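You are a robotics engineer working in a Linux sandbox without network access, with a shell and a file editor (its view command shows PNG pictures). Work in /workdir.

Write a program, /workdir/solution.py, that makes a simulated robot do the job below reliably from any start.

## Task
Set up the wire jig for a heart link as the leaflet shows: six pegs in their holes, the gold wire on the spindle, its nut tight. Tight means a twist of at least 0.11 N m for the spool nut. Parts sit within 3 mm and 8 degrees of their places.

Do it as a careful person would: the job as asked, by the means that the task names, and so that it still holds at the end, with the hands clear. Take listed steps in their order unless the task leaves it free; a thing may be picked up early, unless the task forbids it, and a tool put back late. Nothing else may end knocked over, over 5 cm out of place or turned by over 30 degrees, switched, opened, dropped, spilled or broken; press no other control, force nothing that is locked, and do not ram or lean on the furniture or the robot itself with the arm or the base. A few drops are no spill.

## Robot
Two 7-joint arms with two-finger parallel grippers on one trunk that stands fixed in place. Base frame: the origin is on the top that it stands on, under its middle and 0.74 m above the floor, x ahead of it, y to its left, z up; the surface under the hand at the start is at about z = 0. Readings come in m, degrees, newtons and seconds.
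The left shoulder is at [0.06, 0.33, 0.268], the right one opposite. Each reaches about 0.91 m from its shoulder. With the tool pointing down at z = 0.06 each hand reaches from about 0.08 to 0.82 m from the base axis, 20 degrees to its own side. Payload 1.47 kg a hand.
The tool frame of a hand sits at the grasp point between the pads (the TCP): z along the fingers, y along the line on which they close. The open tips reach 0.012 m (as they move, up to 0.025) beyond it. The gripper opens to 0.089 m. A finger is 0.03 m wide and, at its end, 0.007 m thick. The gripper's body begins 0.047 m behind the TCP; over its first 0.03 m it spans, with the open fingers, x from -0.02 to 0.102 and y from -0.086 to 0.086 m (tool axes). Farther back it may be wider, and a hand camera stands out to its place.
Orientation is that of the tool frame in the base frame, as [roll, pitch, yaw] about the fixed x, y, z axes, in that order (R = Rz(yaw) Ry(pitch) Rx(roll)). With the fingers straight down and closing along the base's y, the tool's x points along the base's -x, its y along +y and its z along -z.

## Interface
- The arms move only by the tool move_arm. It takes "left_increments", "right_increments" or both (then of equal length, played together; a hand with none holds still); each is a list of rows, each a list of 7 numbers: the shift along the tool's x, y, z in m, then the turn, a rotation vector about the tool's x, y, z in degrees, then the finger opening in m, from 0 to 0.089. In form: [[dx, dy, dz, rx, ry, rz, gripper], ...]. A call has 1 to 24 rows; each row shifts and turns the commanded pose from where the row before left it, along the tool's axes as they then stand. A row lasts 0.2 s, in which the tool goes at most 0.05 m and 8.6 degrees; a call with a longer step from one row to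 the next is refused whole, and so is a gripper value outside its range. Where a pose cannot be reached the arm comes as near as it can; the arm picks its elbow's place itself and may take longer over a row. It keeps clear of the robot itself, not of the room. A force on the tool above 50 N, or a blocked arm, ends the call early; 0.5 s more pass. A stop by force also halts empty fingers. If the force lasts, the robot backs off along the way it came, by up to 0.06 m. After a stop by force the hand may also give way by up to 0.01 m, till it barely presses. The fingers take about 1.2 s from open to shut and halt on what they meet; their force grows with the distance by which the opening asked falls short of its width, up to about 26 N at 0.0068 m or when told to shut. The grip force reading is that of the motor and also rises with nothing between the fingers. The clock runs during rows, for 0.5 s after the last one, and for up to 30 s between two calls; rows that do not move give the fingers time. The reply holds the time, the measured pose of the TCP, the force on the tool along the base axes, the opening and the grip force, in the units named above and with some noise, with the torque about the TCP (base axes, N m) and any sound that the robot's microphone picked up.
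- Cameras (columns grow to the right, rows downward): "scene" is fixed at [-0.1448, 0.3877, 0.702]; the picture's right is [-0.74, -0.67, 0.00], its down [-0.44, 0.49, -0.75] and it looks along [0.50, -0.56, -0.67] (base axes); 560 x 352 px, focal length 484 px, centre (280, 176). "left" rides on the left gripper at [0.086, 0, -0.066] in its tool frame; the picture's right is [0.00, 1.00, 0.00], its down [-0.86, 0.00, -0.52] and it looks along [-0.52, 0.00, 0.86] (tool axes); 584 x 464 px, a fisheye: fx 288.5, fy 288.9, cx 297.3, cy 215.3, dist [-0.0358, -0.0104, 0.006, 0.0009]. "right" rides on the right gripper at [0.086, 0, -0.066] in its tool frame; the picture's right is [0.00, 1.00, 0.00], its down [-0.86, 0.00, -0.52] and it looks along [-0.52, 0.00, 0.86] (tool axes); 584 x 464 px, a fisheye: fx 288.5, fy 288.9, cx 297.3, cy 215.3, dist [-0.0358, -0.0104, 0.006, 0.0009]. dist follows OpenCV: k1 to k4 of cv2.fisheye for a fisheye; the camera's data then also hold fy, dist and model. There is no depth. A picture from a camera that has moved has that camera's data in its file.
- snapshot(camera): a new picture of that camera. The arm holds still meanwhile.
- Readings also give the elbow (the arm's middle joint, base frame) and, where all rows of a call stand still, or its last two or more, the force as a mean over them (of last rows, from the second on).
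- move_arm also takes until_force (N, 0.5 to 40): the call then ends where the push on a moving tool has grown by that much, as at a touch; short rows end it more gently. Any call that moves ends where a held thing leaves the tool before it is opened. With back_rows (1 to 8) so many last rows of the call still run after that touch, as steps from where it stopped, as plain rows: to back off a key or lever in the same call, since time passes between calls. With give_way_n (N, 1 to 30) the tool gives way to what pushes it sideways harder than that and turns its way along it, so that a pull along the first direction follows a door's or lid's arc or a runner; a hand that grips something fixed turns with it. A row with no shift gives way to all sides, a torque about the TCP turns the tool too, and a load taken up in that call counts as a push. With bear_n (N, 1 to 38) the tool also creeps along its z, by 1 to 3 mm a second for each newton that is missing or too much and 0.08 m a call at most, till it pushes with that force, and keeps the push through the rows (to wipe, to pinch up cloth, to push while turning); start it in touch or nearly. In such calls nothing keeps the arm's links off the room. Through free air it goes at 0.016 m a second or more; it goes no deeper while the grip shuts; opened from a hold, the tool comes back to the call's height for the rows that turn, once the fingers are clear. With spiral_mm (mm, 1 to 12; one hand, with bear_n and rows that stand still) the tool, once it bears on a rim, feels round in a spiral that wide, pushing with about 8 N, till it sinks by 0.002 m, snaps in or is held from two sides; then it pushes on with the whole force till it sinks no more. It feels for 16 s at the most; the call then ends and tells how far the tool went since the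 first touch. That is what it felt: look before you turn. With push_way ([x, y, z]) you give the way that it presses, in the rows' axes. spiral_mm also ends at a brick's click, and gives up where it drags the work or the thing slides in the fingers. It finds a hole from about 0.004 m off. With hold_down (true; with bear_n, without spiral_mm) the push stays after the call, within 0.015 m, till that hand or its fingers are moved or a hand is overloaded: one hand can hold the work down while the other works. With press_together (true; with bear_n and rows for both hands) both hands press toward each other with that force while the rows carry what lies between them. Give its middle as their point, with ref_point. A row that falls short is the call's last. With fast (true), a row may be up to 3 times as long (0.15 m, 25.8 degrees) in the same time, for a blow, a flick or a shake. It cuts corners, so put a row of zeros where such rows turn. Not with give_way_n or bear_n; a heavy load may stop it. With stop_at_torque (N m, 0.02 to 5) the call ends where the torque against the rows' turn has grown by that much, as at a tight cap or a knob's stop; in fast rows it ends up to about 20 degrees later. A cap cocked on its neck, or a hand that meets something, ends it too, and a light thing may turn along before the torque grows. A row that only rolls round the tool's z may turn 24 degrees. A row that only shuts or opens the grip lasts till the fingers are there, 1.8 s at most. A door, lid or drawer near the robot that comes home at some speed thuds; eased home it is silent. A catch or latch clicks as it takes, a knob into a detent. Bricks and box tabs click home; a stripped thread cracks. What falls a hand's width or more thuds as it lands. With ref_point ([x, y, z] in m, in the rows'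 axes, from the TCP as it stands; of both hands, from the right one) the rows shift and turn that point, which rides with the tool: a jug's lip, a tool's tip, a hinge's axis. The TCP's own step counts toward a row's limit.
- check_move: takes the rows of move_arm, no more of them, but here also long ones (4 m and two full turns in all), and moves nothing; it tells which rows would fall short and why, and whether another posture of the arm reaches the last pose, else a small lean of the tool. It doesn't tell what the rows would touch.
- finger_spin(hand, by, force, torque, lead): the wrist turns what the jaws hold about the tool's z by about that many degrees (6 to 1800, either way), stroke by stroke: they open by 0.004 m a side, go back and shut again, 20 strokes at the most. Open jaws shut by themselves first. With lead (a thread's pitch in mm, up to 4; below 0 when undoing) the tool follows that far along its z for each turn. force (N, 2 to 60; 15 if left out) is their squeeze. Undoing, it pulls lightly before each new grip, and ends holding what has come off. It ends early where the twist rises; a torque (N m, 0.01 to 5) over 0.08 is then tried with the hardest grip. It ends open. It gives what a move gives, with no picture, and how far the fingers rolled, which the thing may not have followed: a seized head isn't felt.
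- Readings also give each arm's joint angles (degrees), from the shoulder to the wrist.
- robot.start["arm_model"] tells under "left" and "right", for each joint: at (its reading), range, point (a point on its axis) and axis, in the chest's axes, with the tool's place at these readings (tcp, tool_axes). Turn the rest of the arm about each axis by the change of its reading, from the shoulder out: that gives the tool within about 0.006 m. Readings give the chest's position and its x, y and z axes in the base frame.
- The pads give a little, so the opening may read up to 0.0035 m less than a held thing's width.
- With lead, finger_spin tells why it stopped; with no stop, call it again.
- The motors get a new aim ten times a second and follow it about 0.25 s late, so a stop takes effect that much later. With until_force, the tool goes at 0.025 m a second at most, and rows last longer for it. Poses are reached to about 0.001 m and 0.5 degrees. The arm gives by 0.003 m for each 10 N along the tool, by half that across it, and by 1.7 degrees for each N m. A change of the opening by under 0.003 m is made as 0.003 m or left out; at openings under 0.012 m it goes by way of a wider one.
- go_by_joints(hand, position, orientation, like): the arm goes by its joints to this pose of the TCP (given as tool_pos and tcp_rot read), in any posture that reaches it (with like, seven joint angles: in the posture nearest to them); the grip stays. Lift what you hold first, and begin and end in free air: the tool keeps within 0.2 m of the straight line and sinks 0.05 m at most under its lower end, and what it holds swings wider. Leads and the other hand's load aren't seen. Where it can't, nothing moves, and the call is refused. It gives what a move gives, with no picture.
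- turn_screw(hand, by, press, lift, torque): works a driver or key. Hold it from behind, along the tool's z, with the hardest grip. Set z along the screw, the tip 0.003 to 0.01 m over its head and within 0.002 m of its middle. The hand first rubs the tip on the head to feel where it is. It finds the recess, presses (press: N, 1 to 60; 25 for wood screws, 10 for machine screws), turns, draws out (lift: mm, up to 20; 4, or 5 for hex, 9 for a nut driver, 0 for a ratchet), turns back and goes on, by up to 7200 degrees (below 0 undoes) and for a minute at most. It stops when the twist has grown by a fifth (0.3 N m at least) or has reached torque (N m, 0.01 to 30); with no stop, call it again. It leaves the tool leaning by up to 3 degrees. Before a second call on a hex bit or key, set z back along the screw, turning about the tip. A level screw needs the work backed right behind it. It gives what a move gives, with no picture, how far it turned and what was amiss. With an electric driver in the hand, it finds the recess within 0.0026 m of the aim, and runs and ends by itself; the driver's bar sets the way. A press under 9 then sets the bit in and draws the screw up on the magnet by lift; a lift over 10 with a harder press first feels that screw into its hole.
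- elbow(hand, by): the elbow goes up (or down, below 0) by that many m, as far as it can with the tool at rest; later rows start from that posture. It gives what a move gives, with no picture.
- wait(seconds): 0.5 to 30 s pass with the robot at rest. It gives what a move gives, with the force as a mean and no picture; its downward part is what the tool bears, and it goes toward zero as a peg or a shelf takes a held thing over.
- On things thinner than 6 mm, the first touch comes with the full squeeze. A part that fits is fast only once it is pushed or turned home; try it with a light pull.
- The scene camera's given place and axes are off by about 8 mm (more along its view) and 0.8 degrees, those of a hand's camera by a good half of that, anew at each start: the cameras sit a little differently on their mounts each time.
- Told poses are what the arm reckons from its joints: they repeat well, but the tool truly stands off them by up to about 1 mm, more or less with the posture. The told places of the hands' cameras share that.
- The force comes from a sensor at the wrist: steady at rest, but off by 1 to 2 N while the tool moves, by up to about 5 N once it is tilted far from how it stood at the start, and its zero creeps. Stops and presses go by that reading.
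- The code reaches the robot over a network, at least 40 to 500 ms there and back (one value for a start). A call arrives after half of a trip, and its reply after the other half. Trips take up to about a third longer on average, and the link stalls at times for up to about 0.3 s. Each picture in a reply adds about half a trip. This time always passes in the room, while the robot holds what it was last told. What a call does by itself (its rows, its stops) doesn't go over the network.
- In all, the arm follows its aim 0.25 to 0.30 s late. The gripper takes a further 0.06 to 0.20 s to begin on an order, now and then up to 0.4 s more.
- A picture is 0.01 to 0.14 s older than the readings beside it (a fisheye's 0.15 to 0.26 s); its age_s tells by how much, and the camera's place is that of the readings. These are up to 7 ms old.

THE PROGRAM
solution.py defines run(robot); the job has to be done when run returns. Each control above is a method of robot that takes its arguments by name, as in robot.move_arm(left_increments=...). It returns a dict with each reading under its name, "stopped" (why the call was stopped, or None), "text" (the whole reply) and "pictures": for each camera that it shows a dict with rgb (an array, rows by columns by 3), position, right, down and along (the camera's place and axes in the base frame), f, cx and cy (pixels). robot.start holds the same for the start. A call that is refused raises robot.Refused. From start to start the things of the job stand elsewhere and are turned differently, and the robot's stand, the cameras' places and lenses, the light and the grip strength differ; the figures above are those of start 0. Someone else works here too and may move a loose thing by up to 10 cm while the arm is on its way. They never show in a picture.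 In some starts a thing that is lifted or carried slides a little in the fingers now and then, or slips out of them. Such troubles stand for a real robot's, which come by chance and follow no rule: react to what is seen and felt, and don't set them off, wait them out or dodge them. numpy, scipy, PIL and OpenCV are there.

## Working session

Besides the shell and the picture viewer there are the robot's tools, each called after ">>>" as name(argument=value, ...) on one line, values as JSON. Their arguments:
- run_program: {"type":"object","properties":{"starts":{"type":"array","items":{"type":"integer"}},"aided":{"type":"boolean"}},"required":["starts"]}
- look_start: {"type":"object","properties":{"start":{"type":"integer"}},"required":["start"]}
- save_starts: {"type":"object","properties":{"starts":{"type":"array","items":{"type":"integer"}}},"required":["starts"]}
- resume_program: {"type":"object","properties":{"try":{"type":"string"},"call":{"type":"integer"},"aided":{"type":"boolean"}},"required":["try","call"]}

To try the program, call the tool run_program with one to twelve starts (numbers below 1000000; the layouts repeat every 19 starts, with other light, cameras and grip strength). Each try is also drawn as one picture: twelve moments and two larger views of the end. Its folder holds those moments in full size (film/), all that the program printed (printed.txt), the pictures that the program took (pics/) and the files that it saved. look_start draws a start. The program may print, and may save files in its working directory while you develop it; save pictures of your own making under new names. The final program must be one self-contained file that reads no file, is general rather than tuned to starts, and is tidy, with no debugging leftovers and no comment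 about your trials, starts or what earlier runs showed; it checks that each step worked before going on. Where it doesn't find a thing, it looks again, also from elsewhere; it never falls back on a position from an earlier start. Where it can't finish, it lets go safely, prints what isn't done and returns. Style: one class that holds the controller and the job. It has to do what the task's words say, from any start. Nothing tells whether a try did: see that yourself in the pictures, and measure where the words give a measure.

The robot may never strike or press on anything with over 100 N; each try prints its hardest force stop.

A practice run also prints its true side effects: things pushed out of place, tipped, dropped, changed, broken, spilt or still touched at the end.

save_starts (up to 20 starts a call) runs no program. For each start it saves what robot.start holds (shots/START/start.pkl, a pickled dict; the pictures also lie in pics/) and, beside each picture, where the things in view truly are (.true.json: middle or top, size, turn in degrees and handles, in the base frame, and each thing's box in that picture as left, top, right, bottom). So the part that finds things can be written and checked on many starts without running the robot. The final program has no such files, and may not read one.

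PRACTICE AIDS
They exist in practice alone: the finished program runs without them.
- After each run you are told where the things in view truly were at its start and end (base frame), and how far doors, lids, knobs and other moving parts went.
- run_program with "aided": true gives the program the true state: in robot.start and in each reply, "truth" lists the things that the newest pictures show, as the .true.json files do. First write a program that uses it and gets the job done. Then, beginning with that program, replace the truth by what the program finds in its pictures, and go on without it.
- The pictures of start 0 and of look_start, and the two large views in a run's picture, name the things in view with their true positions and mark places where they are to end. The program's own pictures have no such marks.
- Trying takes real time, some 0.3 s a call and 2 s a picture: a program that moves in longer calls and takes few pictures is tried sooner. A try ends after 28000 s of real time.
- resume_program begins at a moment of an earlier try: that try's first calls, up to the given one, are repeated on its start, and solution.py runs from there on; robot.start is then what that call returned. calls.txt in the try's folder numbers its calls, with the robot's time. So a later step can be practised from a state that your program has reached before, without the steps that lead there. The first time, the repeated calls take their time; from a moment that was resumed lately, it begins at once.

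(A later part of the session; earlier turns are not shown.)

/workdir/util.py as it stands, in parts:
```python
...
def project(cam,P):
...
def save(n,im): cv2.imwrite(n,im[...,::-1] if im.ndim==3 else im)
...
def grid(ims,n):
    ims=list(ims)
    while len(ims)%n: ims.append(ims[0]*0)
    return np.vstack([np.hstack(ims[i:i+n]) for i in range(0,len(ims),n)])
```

```bash
cd /workdir; cut -c1-330 runs/004_start8/printed.txt | sed 's/F \[.*gap/gap/' | head -48
```

```text
go [ 0.3  -0.42  0.25] 3.0 [0.3009, -0.4201, 0.251] [-179.9, 0.1, -179.9] gap 0.0889 0.1 None |  | 
go [ 0.285 -0.099  0.13 ] 6.2 [0.2852, -0.0992, 0.1289] [-180.0, 0.0, -180.0] gap 0.0889 0.0 None |  | 
go [ 0.285 -0.099  0.13 ] 8.8 [0.2853, -0.0993, 0.1297] [-180.0, -0.1, -135.1] gap 0.0889 0.1 None |  | 
go [ 0.285 -0.099  0.13 ] 11.5 [0.2854, -0.0993, 0.1296] [179.9, 0.0, -89.8] gap 0.0889 0.1 None |  | 
go [ 0.285 -0.099  0.13 ] 14.1 [0.2857, -0.0993, 0.1295] [179.8, 0.0, -44.9] gap 0.0889 0.2 None |  | 
go [ 0.285 -0.099  0.13 ] 16.8 [0.2853, -0.0995, 0.1295] [179.8, 0.0, -0.2] gap 0.0889 0.0 None |  | 
go [ 0.285 -0.099  0.13 ] 18.9 [0.2849, -0.0993, 0.1293] [-179.9, -20.1, 0.2] gap 0.0889 0.1 None |  | 
go [ 0.285 -0.099  0.13 ] 22.7 [0.2856, -0.0992, 0.1302] [179.9, -30.2, -89.8] gap 0.0889 0.0 None |  | 
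go [ 0.285 -0.099  0.17 ] 25.4 [0.2859, -0.0991, 0.1702] [-179.9, 14.9, -89.9] gap 0.0889 0.0 None |  | 
go [ 0.285 -0.099  0.13 ] 29.4 [0.2855, -0.0991, 0.1296] [-180.0, -30.2, -179.9] gap 0.0889 0.0 None |  | 
go [ 0.285 -0.099  0.2  ] 31.7 [0.2854, -0.0992, 0.2001] [-179.9, 0.2, 179.8] gap 0.0889 0.1 None |  | 
go [0.327 0.014 0.13 ] 33.5 [0.327, 0.0138, 0.1298] [-179.9, -0.1, 179.9] gap 0.0889 0.1 None |  | 
go [0.327 0.014 0.085] 35.1 [0.3276, 0.0136, 0.0849] [180.0, -0.1, -180.0] gap 0.0889 0.1 None |  | 
go [0.327 0.014 0.12 ] 38.5 [0.3278, 0.0137, 0.1192] [-179.8, -0.1, -90.0] gap 0.0889 0.1 None |  | 
go [ 0.327 -0.016  0.11 ] 40.3 [0.3274, -0.0162, 0.1097] [179.8, 19.9, -89.9] gap 0.0889 0.1 None |  | 
go [0.327 0.014 0.13 ] 41.9 [0.3275, 0.014, 0.1299] [-179.7, 0.0, -90.0] gap 0.0889 0.0 None |  | 
go [0.248 0.015 0.13 ] 45.0 [0.2482, 0.0146, 0.1302] [-179.9, 0.0, 179.7] gap 0.0889 0.1 None |  | 
go [0.248 0.015 0.075] 46.6 [0.2481, 0.0145, 0.075] [-180.0, 0.0, 179.9] gap 0.0889 0.0 None |  | 
go [0.248 0.015 0.12 ] 50.0 [0.2481, 0.0149, 0.1191] [-179.8, 0.0, -89.9] gap 0.0889 0.0 None |  | 
go [ 0.248 -0.015  0.11 ] 51.8 [0.2484, -0.0154, 0.1089] [-180.0, 20.1, -89.7] gap 0.0889 0.1 None |  | 
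go [0.248 0.015 0.13 ] 53.4 [0.2487, 0.0151, 0.129] [-180.0, 0.1, -90.0] gap 0.0889 0.0 None |  | 
go [0.24 0.17 0.13] 56.5 [0.2398, 0.1694, 0.129] [-179.7, 0.2, 179.9] gap 0.0889 0.1 None |  | 
go [0.24  0.17  0.085] 58.1 [0.2396, 0.1699, 0.0845] [180.0, 0.0, -180.0] gap 0.0889 0.0 None |  | 
go [0.24 0.17 0.12] 61.5 [0.24, 0.1695, 0.1189] [-179.8, 0.1, -89.7] gap 0.0889 0.0 None |  | 
go [0.24 0.14 0.11] 63.3 [0.2403, 0.139, 0.109] [-179.9, 19.7, -89.8] gap 0.0889 0.1 None |  | 
go [0.24 0.17 0.13] 64.9 [0.2399, 0.1699, 0.1288] [179.8, -0.1, -90.1] gap 0.0889 0.1 None |  | 
go [0.303 0.253 0.13 ] 68.1 [0.303, 0.2522, 0.1289] [-179.7, 0.1, 179.9] gap 0.0889 0.0 None |  | 
go [0.303 0.253 0.075] 69.6 [0.3031, 0.2527, 0.0745] [-179.8, 0.1, -179.9] gap 0.0889 0.0 None |  | 
go [0.303 0.253 0.12 ] 73.0 [0.3035, 0.2531, 0.1185] [-179.9, -0.2, -89.9] gap 0.0889 0.0 None |  | 
go [0.303 0.223 0.11 ] 74.8 [0.3031, 0.2227, 0.1089] [180.0, 19.9, -89.7] gap 0.0889 0.1 None |  | 
go [0.303 0.253 0.13 ] 76.4 [0.3031, 0.2528, 0.1291] [-179.8, -0.2, -90.0] gap 0.0889 0.0 None |  | 
go [0.3  0.3  0.25] 79.6 [0.3002, 0.2999, 0.2491] [-179.9, 0.3, 179.9] gap 0.0889 0.1 None |  | 
go [ 0.401 -0.211  0.15 ] 82.5 [0.4005, -0.2111, 0.1498] [180.0, 0.0, -179.9] gap 0.0889 0.2 None |  | 
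go [ 0.401 -0.211  0.085] 84.0 [0.4007, -0.2124, 0.0854] [180.0, 0.0, -179.9] gap 0.0889 0.1 None |  | 
go [ 0.441 -0.211  0.105] 86.2 [0.4407, -0.2118, 0.1056] [-179.9, -24.9, -179.9] gap 0.0889 0.1 None |  | 
go [ 0.401 -0.211  0.15 ] 88.1 [0.4007, -0.2111, 0.1503] [-179.8, 0.1, -180.0] gap 0.0889 0.0 None |  | 
go [ 0.193 -0.32   0.15 ] 90.0 [0.2294, -0.3013, 0.1503] [-179.8, 0.1, 179.9] gap 0.0889 0.1 None |  | 
go [ 0.193 -0.32   0.05 ] 91.0 [0.2295, -0.3012, 0.1359] [-179.8, -0.1, 179.9] gap 0.0889 0.1 None |  | 
go [ 0.233 -0.32   0.07 ] 93.4 [0.2702, -0.3014, 0.156] [-179.9, -24.7, 179.9] gap 0.0889 0.0 None |  | 
go [ 0.193 -0.32   0.15 ] 96.0 [0.2299, -0.3008, 0.2359] [-179.9, 0.0, 179.8] gap 0.0889 0.1 None |  | 
go [ 0.285 -0.193  0.15 ] 98.3 [0.3215, -0.1733, 0.2359] [-179.9, 0.0, 179.9] gap 0.0889 0.1 None |  | 
go [ 0.285 -0.193  0.12 ] 100.4 [0.322, -0.1737, 0.2058] [-179.9, 0.0, 179.9] gap 0.0889 0.0 None |  | 
go [ 0.325 -0.193  0.14 ] 102.7 [0.3617, -0.1733, 0.2257] [-179.8, -25.0, 179.9] gap 0.0889 0.0 None |  | 
go [ 0.285 -0.193  0.15 ] 104.5 [0.3222, -0.1736, 0.2357] [180.0, 0.0, 179.9] gap 0.0889 0.1 None |  | 
go [ 0.33 -0.05  0.2 ] 106.8 [0.3666, -0.0317, 0.2854] [180.0, -0.1, 179.9] gap 0.0889 0.1 None |  | 
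go [0.33 0.25 0.2 ] 108.0 [0.3295, 0.2494, 0.198] [179.8, -0.3, -179.8] gap 0.0889 0.0 None |  | 
go [0.33 0.15 0.2 ] 111.1 [0.3307, 0.15, 0.1988] [-179.9, -0.1, -89.6] gap 0.0889 0.0 None |  | 
go [0.33 0.15 0.2 ] 114.2 [0.3303, 0.1499, 0.1985] [179.9, 0.0, 0.1] gap 0.0889 0.1 None |  | 
```

```bash
cd /workdir; cat >> util.py <<'E'
def pk(run,name):
    r=pickle.load(open(f'{run}/{name}.pkl','rb'))
    c=list(r['pictures'].values())[0]; c['reading']=r
    return c
def crop(c,P,half=60,z=4,gain=1.0):
    u,v=project(c,P)
    M=np.array([[-1/z,0,u+half],[0,-1/z,v+half]])
    im=cv2.warpAffine(c['rgb'],M,(2*half*z,2*half*z),flags=cv2.INTER_CUBIC|cv2.WARP_INVERSE_MAP)
    return cv2.convertScaleAbs(im,alpha=gain)
E
python3 - <<'E'
from util import *
R='runs/004_start8'
P=dict(lying=[0.327,0.014,0.02],large=[0.248,0.015,0.022],slim=[0.24,0.17,0.03],med=[0.303,0.253,0.025])
ims=[crop(pk(R,n+str(k)),p,55,4,1.3) for k in (0,1) for n,p in P.items()]
ims+=[crop(pk(R,'spool0'),[0.401,-0.211,0.03],110,2),crop(pk(R,'spool1'),[0.401,-0.211,0.03],110,2),crop(pk(R,'nut1'),[0.193,-0.32,0.017],44,5),crop(pk(R,'cal4'),[0.285,-0.193,0.06],110,2)]
save('a.png',grid(ims,4))
ims=[pk(R,n)['rgb'][::-1,::-1] for n in ['fingA0','fingA2','fingS1','fingB0','fingB3','fingS2']]
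save('b.png',cv2.convertScaleAbs(grid(ims,3),alpha=1.4))
E
```

```text
(no output)
```

View /workdir/a.png

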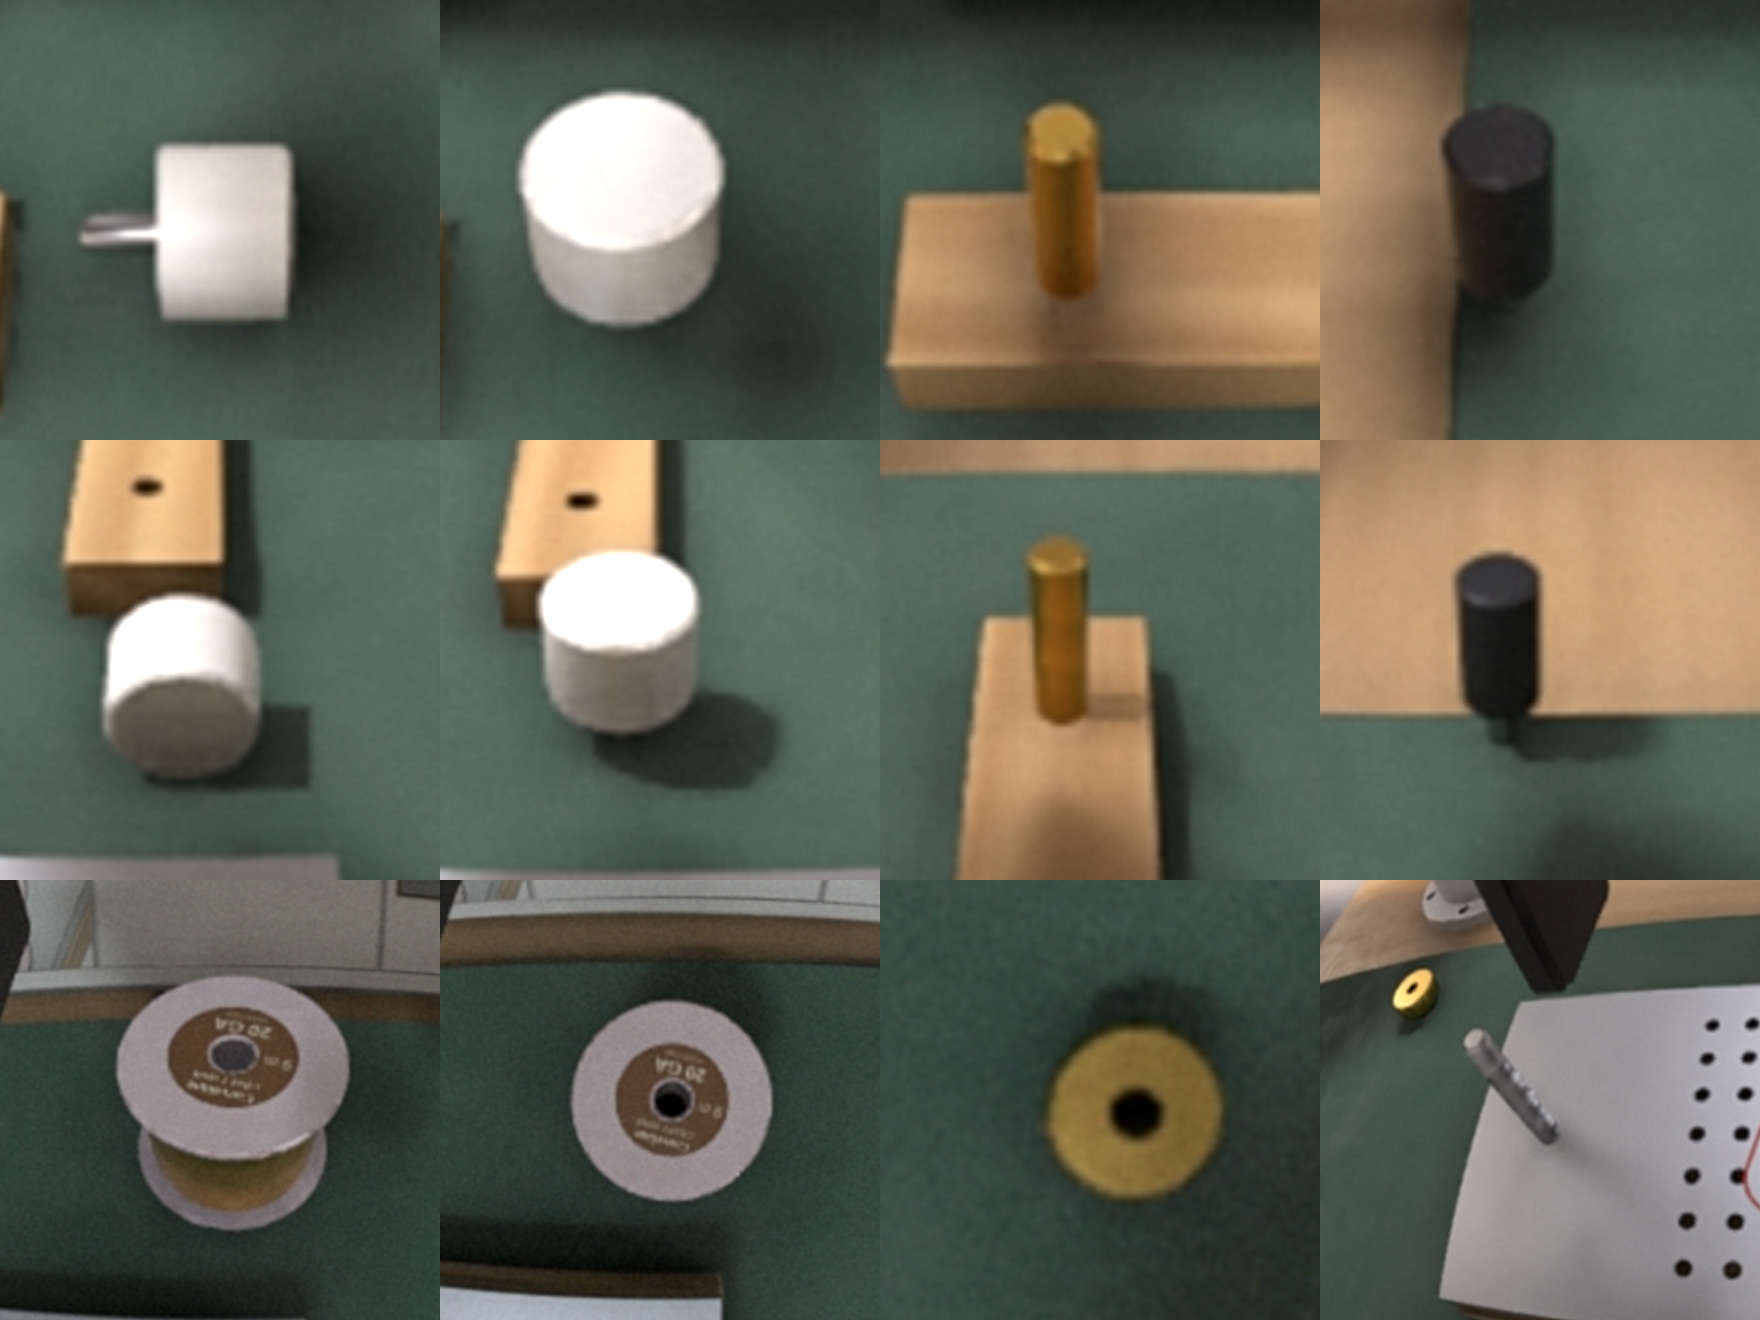

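View /workdir/b.png

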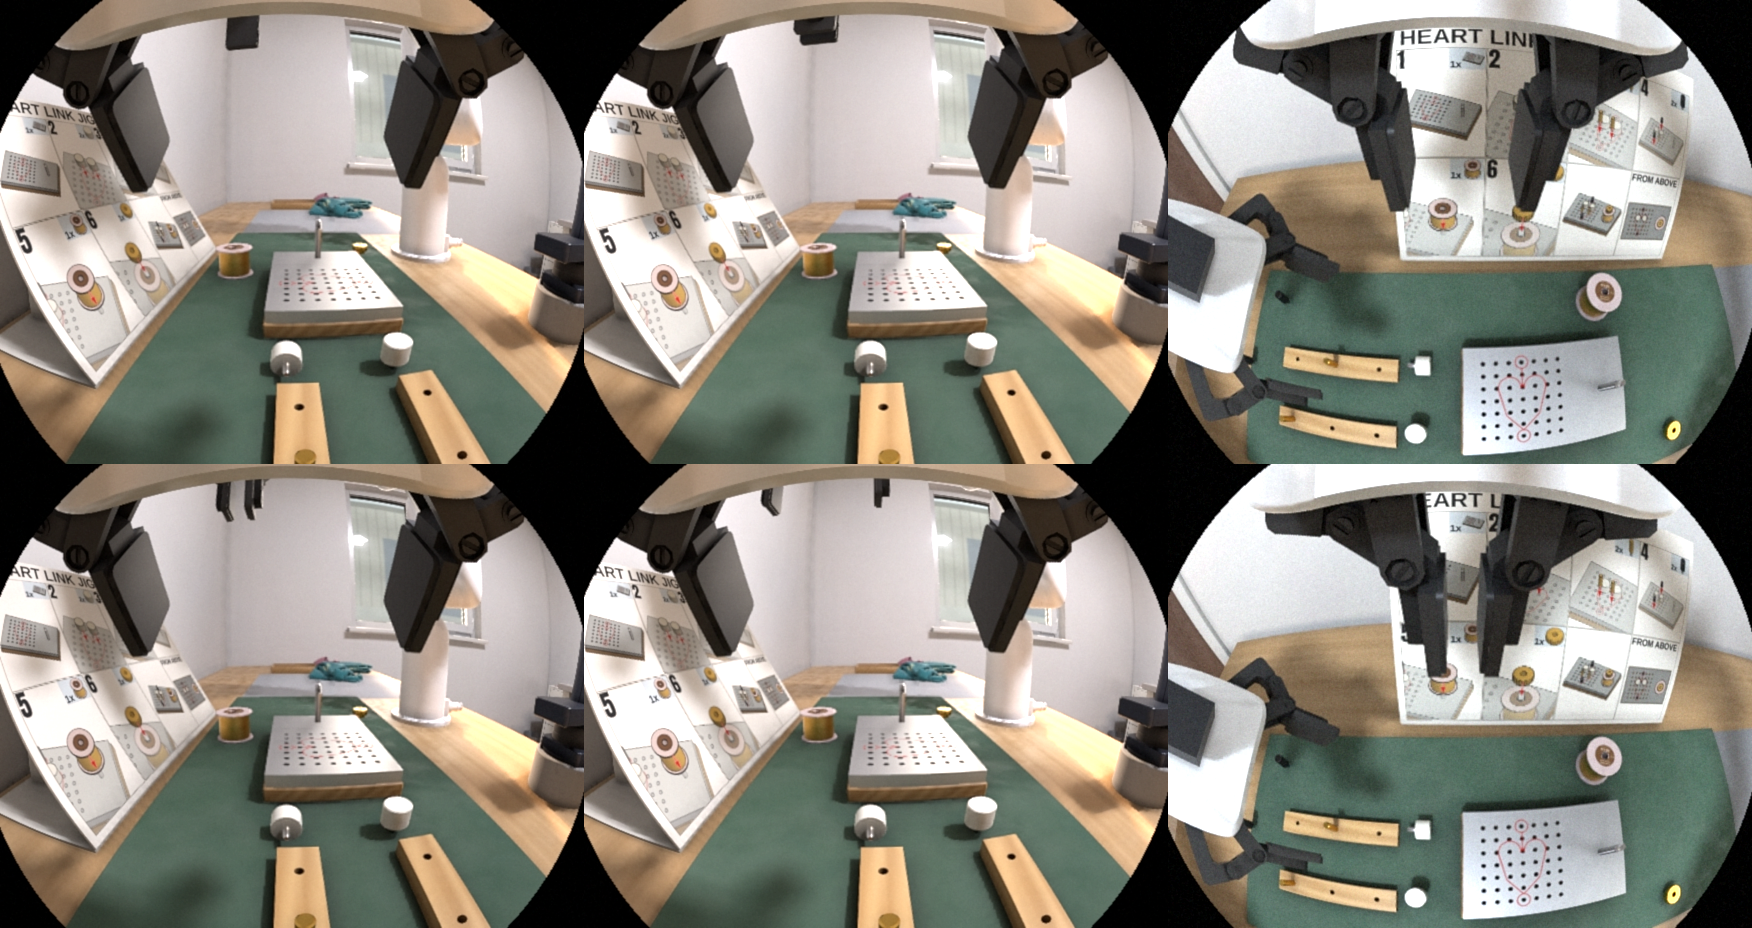

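```bash
cd /workdir; cat > caltest.py <<'E'
from util import *
from scipy.spatial.transform import Rotation as Rot
from scipy.optimize import least_squares
np.set_printoptions(precision=3,suppress=True,linewidth=200)
IJ=np.array([(i,j) for i in range(-3,4) for j in range(-3,4)])
def gridpts(g,pitch=0.014):
    c,s=np.cos(g[3]),np.sin(g[3])
    return np.c_[g[0]+pitch*(c*IJ[:,0]-s*IJ[:,1]),g[1]+pitch*(s*IJ[:,0]+c*IJ[:,1]),np.full(len(IJ),g[2])]
def corr(c,x):
    R=np.stack([c['right'],c['down'],c['along']],1)
    R=Rot.from_matrix(R).as_matrix()
    R2=R@Rot.from_rotvec(x[3:6]).as_matrix()
    return dict(c,position=c['position']+R@x[:3],right=R2[:,0],down=R2[:,1],along=R2[:,2])
def holes(c,P):
    a=np.arange(-24,25)*0.00025
    off=np.stack(np.meshgrid(a,a,indexing='ij'),-1).reshape(-1,2); r=np.hypot(*off.T)
    off3=np.c_[off,0*r]
    P=P.copy(); red=c['rgb'][...,0].astype(np.float32)
    for it in range(4):
        m=project(c,P[:,None]+off3).astype(np.float32)
        v=cv2.remap(red,m[...,0],m[...,1],cv2.INTER_LINEAR)
        ring=np.median(v[:,(r>.004)&(r<.006)],1)[:,None]+1
        w=np.clip((0.9-v/ring)/0.4,0,1)*(r<(0.006 if it<2 else 0.004))
        P[:,:2]+=w@off/(w.sum(1)[:,None]+1e-6)
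    d=2*np.sqrt(w.sum(1)*0.25**2/np.pi)
    return project(c,P),d
def calib(cs,g):
    x=np.r_[np.zeros(6),g]
    for it in range(3):
        obs=[]
        for c in cs:
            uv,d=holes(corr(c,x),gridpts(x[6:]))
            obs.append((uv,abs(d-np.median(d))<0.3))
        def f(x): return np.concatenate([(project(corr(c,x),gridpts(x[6:]))-uv)[ok].ravel() for c,(uv,ok) in zip(cs,obs)])
        r=least_squares(f,x,loss='soft_l1',f_scale=0.3,x_scale=[1e-3]*3+[1e-2]*3+[1e-3]*3+[1e-2]);x=r.x
    return x,obs,np.median(d),np.sqrt(np.mean(r.fun**2))
if __name__=='__main__':
    cs=[pk('runs/004_start8',f'cal{i}') for i in range(10)]
    for sub in ([0,1,2,3,4,5,6,7,8,9],[0,2,4],[0,2,4,8],[0,2,4,9],[0,2,6,8],[0,4,5,8]):
        x,obs,d,rms=calib([cs[i] for i in sub],[0.285,-0.099,0.029,0])
        print(sub,x[:3]*1e3,np.degrees(x[3:6]),x[6:9]*1e3,np.degrees(x[9]),'d',d,'rms',rms)
    x,obs,d,rms=calib(cs,[0.285,-0.099,0.029,0])
    for c,(uv,ok) in zip(cs,obs):
        r=least_squares(lambda g:(project(corr(c,x),gridpts(g))-uv)[ok].ravel(),x[6:],loss='soft_l1',f_scale=.3)
        rd=c['reading'];Rt=Rot.from_euler('xyz',rd['left_tcp_rot'],degrees=True).as_matrix()
        print(ok.sum(),(r.x-x[6:])[:3]*1e3,np.degrees(r.x[3]),np.sqrt(np.mean(r.fun**2)),Rt.T@(c['position']-rd['left_tool_pos'])*1e3,Rt.T@(corr(c,x)['position']-rd['left_tool_pos'])*1e3)
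E
python3 caltest.py
```

```text
[0, 1, 2, 3, 4, 5, 6, 7, 8, 9] [-3.93   0.303 10.244] [-0.153  0.107  0.461] [282.627 -97.718  37.904] -0.04256025598845664 d 5.203075 rms 0.11307376755448431
[0, 2, 4] [   0.353  412.071 -359.383] [   0.927   91.03  -150.759] [284.088 -99.147 566.852] 176.38575335246105 d 5.363182 rms 0.08658101188014254
[0, 2, 4, 8] [-4.197  0.974  9.855] [0.019 0.191 0.499] [282.653 -97.731  38.267] -0.05368905446177686 d 5.3043437 rms 0.07667597377672919
[0, 2, 4, 9] [-3.972 -2.796 15.16 ] [-0.178  0.12   0.428] [282.64  -97.737  32.104] -0.006911539034157088 d 5.2045617 rms 0.08822409180919262
[0, 2, 6, 8] [-24.643  18.084   5.683] [5.85  7.378 7.153] [282.967 -97.588  38.787] -6.779813565449866 d 5.5025773 rms 3.6524996400969862
[0, 4, 5, 8] [-4.205  1.135  9.919] [0.074 0.192 0.503] [282.634 -97.738  38.268] -0.048857878231664514 d 5.299976 rms 0.07176469392291697Traceback (most recent call last):
  File "/workdir/caltest.py", line 45, in <module>
    rd=c['reading'];Rt=Rot.from_euler('xyz',rd['left_tcp_rot'],degrees=True).as_matrix()
                                            ~~^^^^^^^^^^^^^^^^
KeyError: 'left_tcp_rot'
```

```bash
cd /workdir; python3 - <<'E'
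from caltest import *
cs=[pk('runs/004_start8',f'cal{i}') for i in range(10)]
print(cs[0]['reading'].keys(), cs[0]['age_s'])
x,obs,d,rms=calib(cs,[0.285,-0.099,0.029,0])
def f(x): return np.concatenate([(project(corr(c,x),gridpts(x[6:10],x[10]))-uv)[ok].ravel() for c,(uv,ok) in zip(cs,obs)])
r=least_squares(f,np.r_[x,.014],loss='soft_l1',f_scale=0.3,x_scale=[1e-3]*3+[1e-2]*3+[1e-3]*3+[1e-2,1e-4]);x=r.x
print(x[:3]*1e3,np.degrees(x[3:6]),x[6:9]*1e3,np.degrees(x[9]),x[10],np.sqrt(np.mean(r.fun**2)))
for c,(uv,ok) in zip(cs,obs):
    r=least_squares(lambda g:(project(corr(c,x),gridpts(g,x[10]))-uv)[ok].ravel(),x[6:10],loss='soft_l1',f_scale=.3)
    print(ok.sum(),(r.x-x[6:10])[:3]*1e3,np.degrees(r.x[3]),np.sqrt(np.mean(r.fun**2)),c['position'])
E
```

```text
dict_keys(['stopped', 'text', 'taken', 'truth', 'pictures']) 0.232
[-3.896  0.964 10.807] [-0.047  0.104  0.451] [282.636 -97.725  38.702] -0.03543992511344994 0.013894627787966376 0.10448356782451866
43 [ 0.027 -0.017  0.016] -0.013017176168526752 0.0634465611339062 [ 0.197 -0.099  0.196]
45 [ 0.051  0.04  -0.193] -0.07207379289831883 0.08318965022858595 [ 0.222 -0.16   0.197]
44 [ 0.034  0.11  -0.162] -0.06265561271596541 0.09273026632517774 [ 0.284 -0.185  0.197]
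48 [ 0.052  0.05  -0.033] -0.08005339362381064 0.06600612827011944 [ 0.345 -0.16   0.196]
47 [-0.009 -0.022  0.009] -0.04453262863563186 0.05649655598725538 [ 0.37  -0.099  0.196]
47 [ 0.078 -0.032  0.244] -0.0017210682062490542 0.09856979692732781 [ 0.341 -0.099  0.222]
43 [-0.036  0.073 -0.084] 0.007287302087363423 0.09808755613902183 [ 0.284 -0.14   0.232]
44 [-0.064 -0.017 -0.037] -0.08027832023600724 0.061546578852071404 [ 0.284 -0.199  0.213]
43 [-0.091  0.001  0.184] 0.020572292881694453 0.0602294424588815 [ 0.242 -0.099  0.231]
44 [-0.081  0.015  0.269] -0.013834079460276701 0.07273108967430018 [ 0.197 -0.098  0.267]
```

```bash
cd /workdir; cat > fittest.py <<'E'
from caltest import *
def rims(c,base,axis,cyls,n=16):
    """points and tangents of visible edges; cyls: (r,h0,h1)"""
    d=c['position']-base; h=d@axis; u=d-h*axis; D=np.linalg.norm(u); u/=D; v=np.cross(axis,u)
    P=[];T=[]
    for r,h0,h1 in cyls:
        a=np.arccos(min(r/D,1))
        for hh,full in ((h1,h>h1),(h0,h<h0)):
            ph=np.linspace(-np.pi,np.pi,2*n,endpoint=False) if full else np.linspace(-a,a,n)*0.9
            P.append(base+hh*axis+r*(np.cos(ph)[:,None]*u+np.sin(ph)[:,None]*v)); T.append(-np.sin(ph)[:,None]*u+np.cos(ph)[:,None]*v)
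        for s in (-1,1):
            t=np.linspace(h0,h1,n//2+2)[1:-1]
            P.append(base+t[:,None]*axis+r*(np.cos(a)*u+s*np.sin(a)*v)); T.append(np.tile(axis,(len(t),1)))
    return np.vstack(P),np.vstack(T)
def edges(c,P,T,reach):
    uv=project(c,P);t=project(c,P+T*1e-4)-uv;t/=np.linalg.norm(t,axis=1)[:,None]+1e-12;n=np.c_[-t[:,1],t[:,0]]
    s=np.arange(-reach-1,reach+1.01,.5)
    im=cv2.GaussianBlur(c['rgb'].astype(np.float32),(0,0),.6)
    pr=0
    for k in (-1,0,1):
        m=(uv[:,None]+k*t[:,None]+s[None,:,None]*n[:,None]).astype(np.float32)
        pr=pr+cv2.remap(im,m[...,0],m[...,1],cv2.INTER_CUBIC)/3
    g=np.linalg.norm(pr[:,2:]-pr[:,:-2],axis=2);s=s[1:-1]
    k=np.clip(np.argmax(g*np.exp(-(s/reach)**2/2),1),1,len(s)-2);i=np.arange(len(k))
    a,b,cc=g[i,k-1],g[i,k],g[i,k+1]
    o=s[k]+.5*np.clip((a-cc)/(2*np.minimum(a-2*b+cc,-1e-6)),-1,1)
    return uv+o[:,None]*n,n,b
def fit(cs,model,x,reaches=(8,5,3,2,2)):
    for reach in reaches:
        obs=[edges(c,*rims(c,*model(x)),reach) for c in cs]
        def f(x): return np.concatenate([((project(c,rims(c,*model(x))[0])-e)*n).sum(1)*np.minimum(b/10,1) for c,(e,n,b) in zip(cs,obs)])
        r=least_squares(f,x,loss='cauchy',f_scale=reach/5,x_scale=1e-3);x=r.x
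    return x,np.median(abs(r.fun))
if __name__=='__main__':
    R='runs/004_start8'
    xc,obs,d,rms=calib([pk(R,f'cal{i}') for i in range(10)],[0.285,-0.099,0.029,0])
    Z=np.array([0,0,1.])
    for n,p,r,h in (('large',[.246,.015,.019],.011,.016),('slim',[.238,.17,.021],.004,.028),('med',[.301,.253,.019],.006,.022)):
        cs=[corr(pk(R,n+k),xc) for k in '01']
        x,e=fit(cs,lambda x:(x[:3],Z,[(x[3],0,x[4])]),np.r_[p,r,h]); print(n,x*1e3,e)
        for c in cs:
            x,e=fit([c],lambda x:(np.r_[x[:2],p[2]],Z,[(r,0,h)]),np.array(p[:2])); print('   ',x*1e3,e)
    cs=[corr(pk(R,f'cal{i}'),xc) for i in (0,1,3,4,5,8)]
    x,e=fit(cs,lambda x:(np.r_[x[:2],.075],Z,[(x[2],0,x[3])]),np.array([.2826,-.1917,.004,.014]),(4,3,2,2)); print('spindle top',x*1e3,e)
    x,e=fit(cs,lambda x:(np.r_[x[:3]],Z,[(x[3],0,.025)]),np.array([.2826,-.1917,.038,.004]),(4,3,2,2)); print('spindle foot',x*1e3,e)
    c=corr(pk(R,'lying0'),xc)
    x,e=fit([c],lambda x:(np.r_[x[:2],.02],np.array([np.sin(x[2]*20),-np.cos(x[2]*20),0]),[(.011,0,.016),(x[3],x[4],-.001)]),np.array([.325,.017,0,.002,-.01])); print('lying',x*1e3,e)
E
python3 fittest.py
```

```text
large [245.593  15.517  19.559  11.081  15.   ] 0.1480121944060519
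    [245.27   15.498] 0.23109336379973983
    [245.606  15.387] 0.35880124795987023
slim [237.756 170.57   21.789   3.876  26.709] 0.3341118603089731
    [237.378 170.582] 0.7394299260894468
    [237.89  170.244] 0.3937905855939787
med [300.522 253.576  19.87    5.862  20.74 ] 0.20720160774870333
    [300.17  253.615] 0.3685760810947809
    [300.495 253.239] 0.35785431277932994
spindle top [ 282.736 -191.682    4.013   13.463] 0.585110366343701
spindle foot [ 282.727 -191.671   38.429    4.151] 0.4838398767332933Traceback (most recent call last):
  File "/workdir/fittest.py", line 47, in <module>
    x,e=fit([c],lambda x:(np.r_[x[:2],.02],np.array([np.sin(x[2]*20),-np.cos(x[2]*20),0]),[(.011,0,.016),(x[3],x[4],-.001)]),np.array([.325,.017,0,.002,-.01])); print('lying',x*1e3,e)
        ~~~^^^^^^^^^^^^^^^^^^^^^^^^^^^^^^^^^^^^^^^^^^^^^^^^^^^^^^^^^^^^^^^^^^^^^^^^^^^^^^^^^^^^^^^^^^^^^^^^^^^^^^^^^^^^^^^^^^^^^^^^^^^^^^^^^^^^^^^^^^^^^^^^^^^^
  File "/workdir/fittest.py", line 32, in fit
    r=least_squares(f,x,loss='cauchy',f_scale=reach/5,x_scale=1e-3);x=r.x
    return func(*args, **kwargs)
    result = trf(vector_fun.fun, vector_fun.jac, x0, f0, J0, lb, ub, ftol, xtol,
                 gtol, max_nfev, x_scale, loss_function, tr_solver,
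                 tr_options.copy(), verbose, callback=callback_wrapped)
    return trf_no_bounds(
        fun, jac, x0, f0, J0, ftol, xtol, gtol, max_nfev, x_scale,
        loss_function, tr_solver, tr_options, verbose, callback=callback)
    f_new = fun(x_new)
    self._update_fun()
    ~~~~~~~~~~~~~~~~^^
    self.f = self.fun_wrapped(xp_copy(self.x))
             ~~~~~~~~~~~~~~~~^^^^^^^^^^^^^^^^^
    return np.atleast_1d(self.fun(x))
                         ~~~~~~~~^^^
    return self.f(x, *self.args, **self.kwargs)
           ~~~~~~^^^^^^^^^^^^^^^^^^^^^^^^^^^^^^
  File "/workdir/fittest.py", line 31, in f
    def f(x): return np.concatenate([((project(c,rims(c,*model(x))[0])-e)*n).sum(1)*np.minimum(b/10,1) for c,(e,n,b) in zip(cs,obs)])
                                       ~~~~~~~~~~~~~~~~~~~~~~~~~~~~~~~^~
ValueError: operands could not be broadcast together with shapes (128,2) (112,2) 
```

```bash
cd /workdir; python3 - <<'E'
from caltest import *
import re
L=[l for l in open('runs/004_start8/printed.txt') if l.startswith('go')]
def rd(l):
    m=re.findall(r'\[([^\]]*)\]',l); return [np.array([float(v) for v in m[k].split(',')]) for k in (1,2)]
names={i+1:f'cal{i}' for i in range(10)}
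for k,n in enumerate(['lying','large','slim','med']): names[12+5*k]=n+'0'; names[14+5*k]=n+'1'
names.update({33:'spool0',34:'spool1',37:'nut0',38:'nut1',41:'spin0',42:'spin1',49:'fingA0'})
for i,n in names.items():
    p,e=rd(L[i]);R=Rot.from_euler('xyz',e,degrees=True).as_matrix();c=pk('runs/004_start8',n)
    C=np.stack([c['right'],c['down'],c['along']],1)
    N=np.array([[0,1,0],[-.856,0,-.517],[-.517,0,.856]]).T
    print(n,p,e,'base off',(c['position']-p-R@[.086,0,-.066])*1e3,'tool off',(R.T@(c['position']-p))*1e3,Rot.from_matrix(R.T@C@N.T).as_rotvec(degrees=True))
E
```

```text
cal0 [ 0.285 -0.099  0.129] [-180.    0. -180.] base off [-2.3  0.4  1.1] tool off [ 88.3   0.4 -67.1] [0.033 0.067 0.015]
cal1 [ 0.285 -0.099  0.13 ] [-180.    -0.1 -135.1] base off [-2.264  0.424  0.85 ] tool off [ 87.307   1.898 -66.848] [-0.018  0.014  0.096]
cal2 [ 0.285 -0.099  0.13 ] [179.9   0.  -89.8] base off [-2.115  0.399  1.   ] tool off [ 85.594   2.116 -66.996] [0.003 0.062 0.115]
cal3 [ 0.286 -0.099  0.13 ] [179.8   0.  -44.9] base off [-1.78   0.342  0.9  ] tool off [ 84.498   1.017 -66.897] [-0.012 -0.008  0.104]
cal4 [ 0.285 -0.1    0.13 ] [179.8   0.   -0.2] base off [-1.6   0.67  0.9 ] tool off [ 84.397  -0.661 -66.903] [-0.031 -0.049  0.063]
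cal5 [ 0.285 -0.099  0.129] [-179.9  -20.1    0.2] base off [-1.581  0.612  1.065] tool off [ 84.884  -0.621 -67.542] [-0.072 -0.115  0.081]
cal6 [ 0.286 -0.099  0.13 ] [179.9 -30.2 -89.8] base off [-1.959  0.428  0.998] tool off [ 86.127   1.959 -67.078] [-0.076  0.002  0.002]
cal7 [ 0.286 -0.099  0.17 ] [-179.9   14.9  -89.9] base off [-2.159 -0.021  0.833] tool off [ 85.802   2.158 -66.813] [-0.005  0.01   0.11 ]
cal8 [ 0.285 -0.099  0.13 ] [-180.   -30.2 -179.9] base off [-2.272  0.572  1.098] tool off [ 88.515   0.576 -65.807] [ 0.015 -0.009 -0.001]
cal9 [ 0.285 -0.099  0.2  ] [-179.9    0.2  179.8] base off [-2.071  0.484  0.901] tool off [ 88.07    0.475 -66.909] [-0.021  0.092  0.016]
lying0 [0.328 0.014 0.085] [ 180.    -0.1 -180. ] base off [-2.315  0.7    0.85 ] tool off [ 88.317   0.7   -66.846] [-0.032  0.005  0.092]
lying1 [ 0.327 -0.016  0.11 ] [179.8  19.9 -89.9] base off [-2.011  0.229  0.514] tool off [ 85.606   2.012 -66.397] [0.009 0.064 0.094]
large0 [0.248 0.015 0.075] [-180.     0.   179.9] base off [-2.6   0.55  0.5 ] tool off [ 88.601   0.545 -66.5  ] [0.053 0.046 0.035]
large1 [ 0.248 -0.015  0.109] [-180.    20.1  -89.7] base off [-1.842 -0.058  0.575] tool off [ 85.848   1.842 -66.556] [-0.005  0.008  0.027]
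slim0 [0.24  0.17  0.085] [ 180.    0. -180.] base off [-2.8  0.4  0.8] tool off [ 88.8   0.4 -66.8] [0.016 0.    0.007]
slim1 [0.24  0.139 0.109] [-179.9   19.7  -89.8] base off [-1.745  0.514  0.353] tool off [ 85.391   1.743 -66.16 ] [-0.052 -0.005  0.02 ]
med0 [0.303 0.253 0.074] [-179.8    0.1 -179.9] base off [-2.685  0.52   0.551] tool off [ 88.683   0.523 -66.557] [0.012 0.026 0.014]
med1 [0.303 0.223 0.109] [180.   19.9 -89.7] base off [-2.341  0.128  0.814] tool off [ 85.591   2.34  -66.717] [0.017 0.076 0.094]
spool0 [ 0.401 -0.212  0.085] [ 180.     0.  -179.9] base off [ 0.8   0.15 -0.3 ] tool off [ 85.2     0.149 -65.7  ] [0.033 0.008 0.004]
spool1 [ 0.441 -0.212  0.106] [-179.9  -24.9 -179.9] base off [ 0.818  0.172 -0.274] tool off [ 85.143   0.171 -66.096] [-0.057  0.031  0.084]
nut0 [ 0.23  -0.301  0.136] [-179.8   -0.1  179.9] base off [ 0.384 -0.08  -0.15 ] tool off [ 85.615  -0.079 -65.851] [ 0.076  0.008 -0.014]
nut1 [ 0.27  -0.301  0.156] [-179.9  -24.7  179.9] base off [ 0.652 -0.103 -0.498] tool off [ 85.199  -0.102 -65.82 ] [-0.056  0.035  0.07 ]
spin0 [ 0.322 -0.174  0.206] [-179.9    0.   179.9] base off [ 0.6    0.035 -0.1  ] tool off [ 85.4     0.036 -65.9  ] [-0.042 -0.016  0.089]
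spin1 [ 0.362 -0.173  0.226] [-179.8  -25.   179.9] base off [ 0.849 -0.018 -0.061] tool off [ 85.204  -0.017 -66.304] [ 0.028 -0.     0.012]
fingA0 [0.331 0.08  0.159] [-179.9   44.8   90. ] base off [-2.015  0.971  0.467] tool off [ 86.36   -2.017 -67.012] [ 0.044 -0.087  0.022]
```

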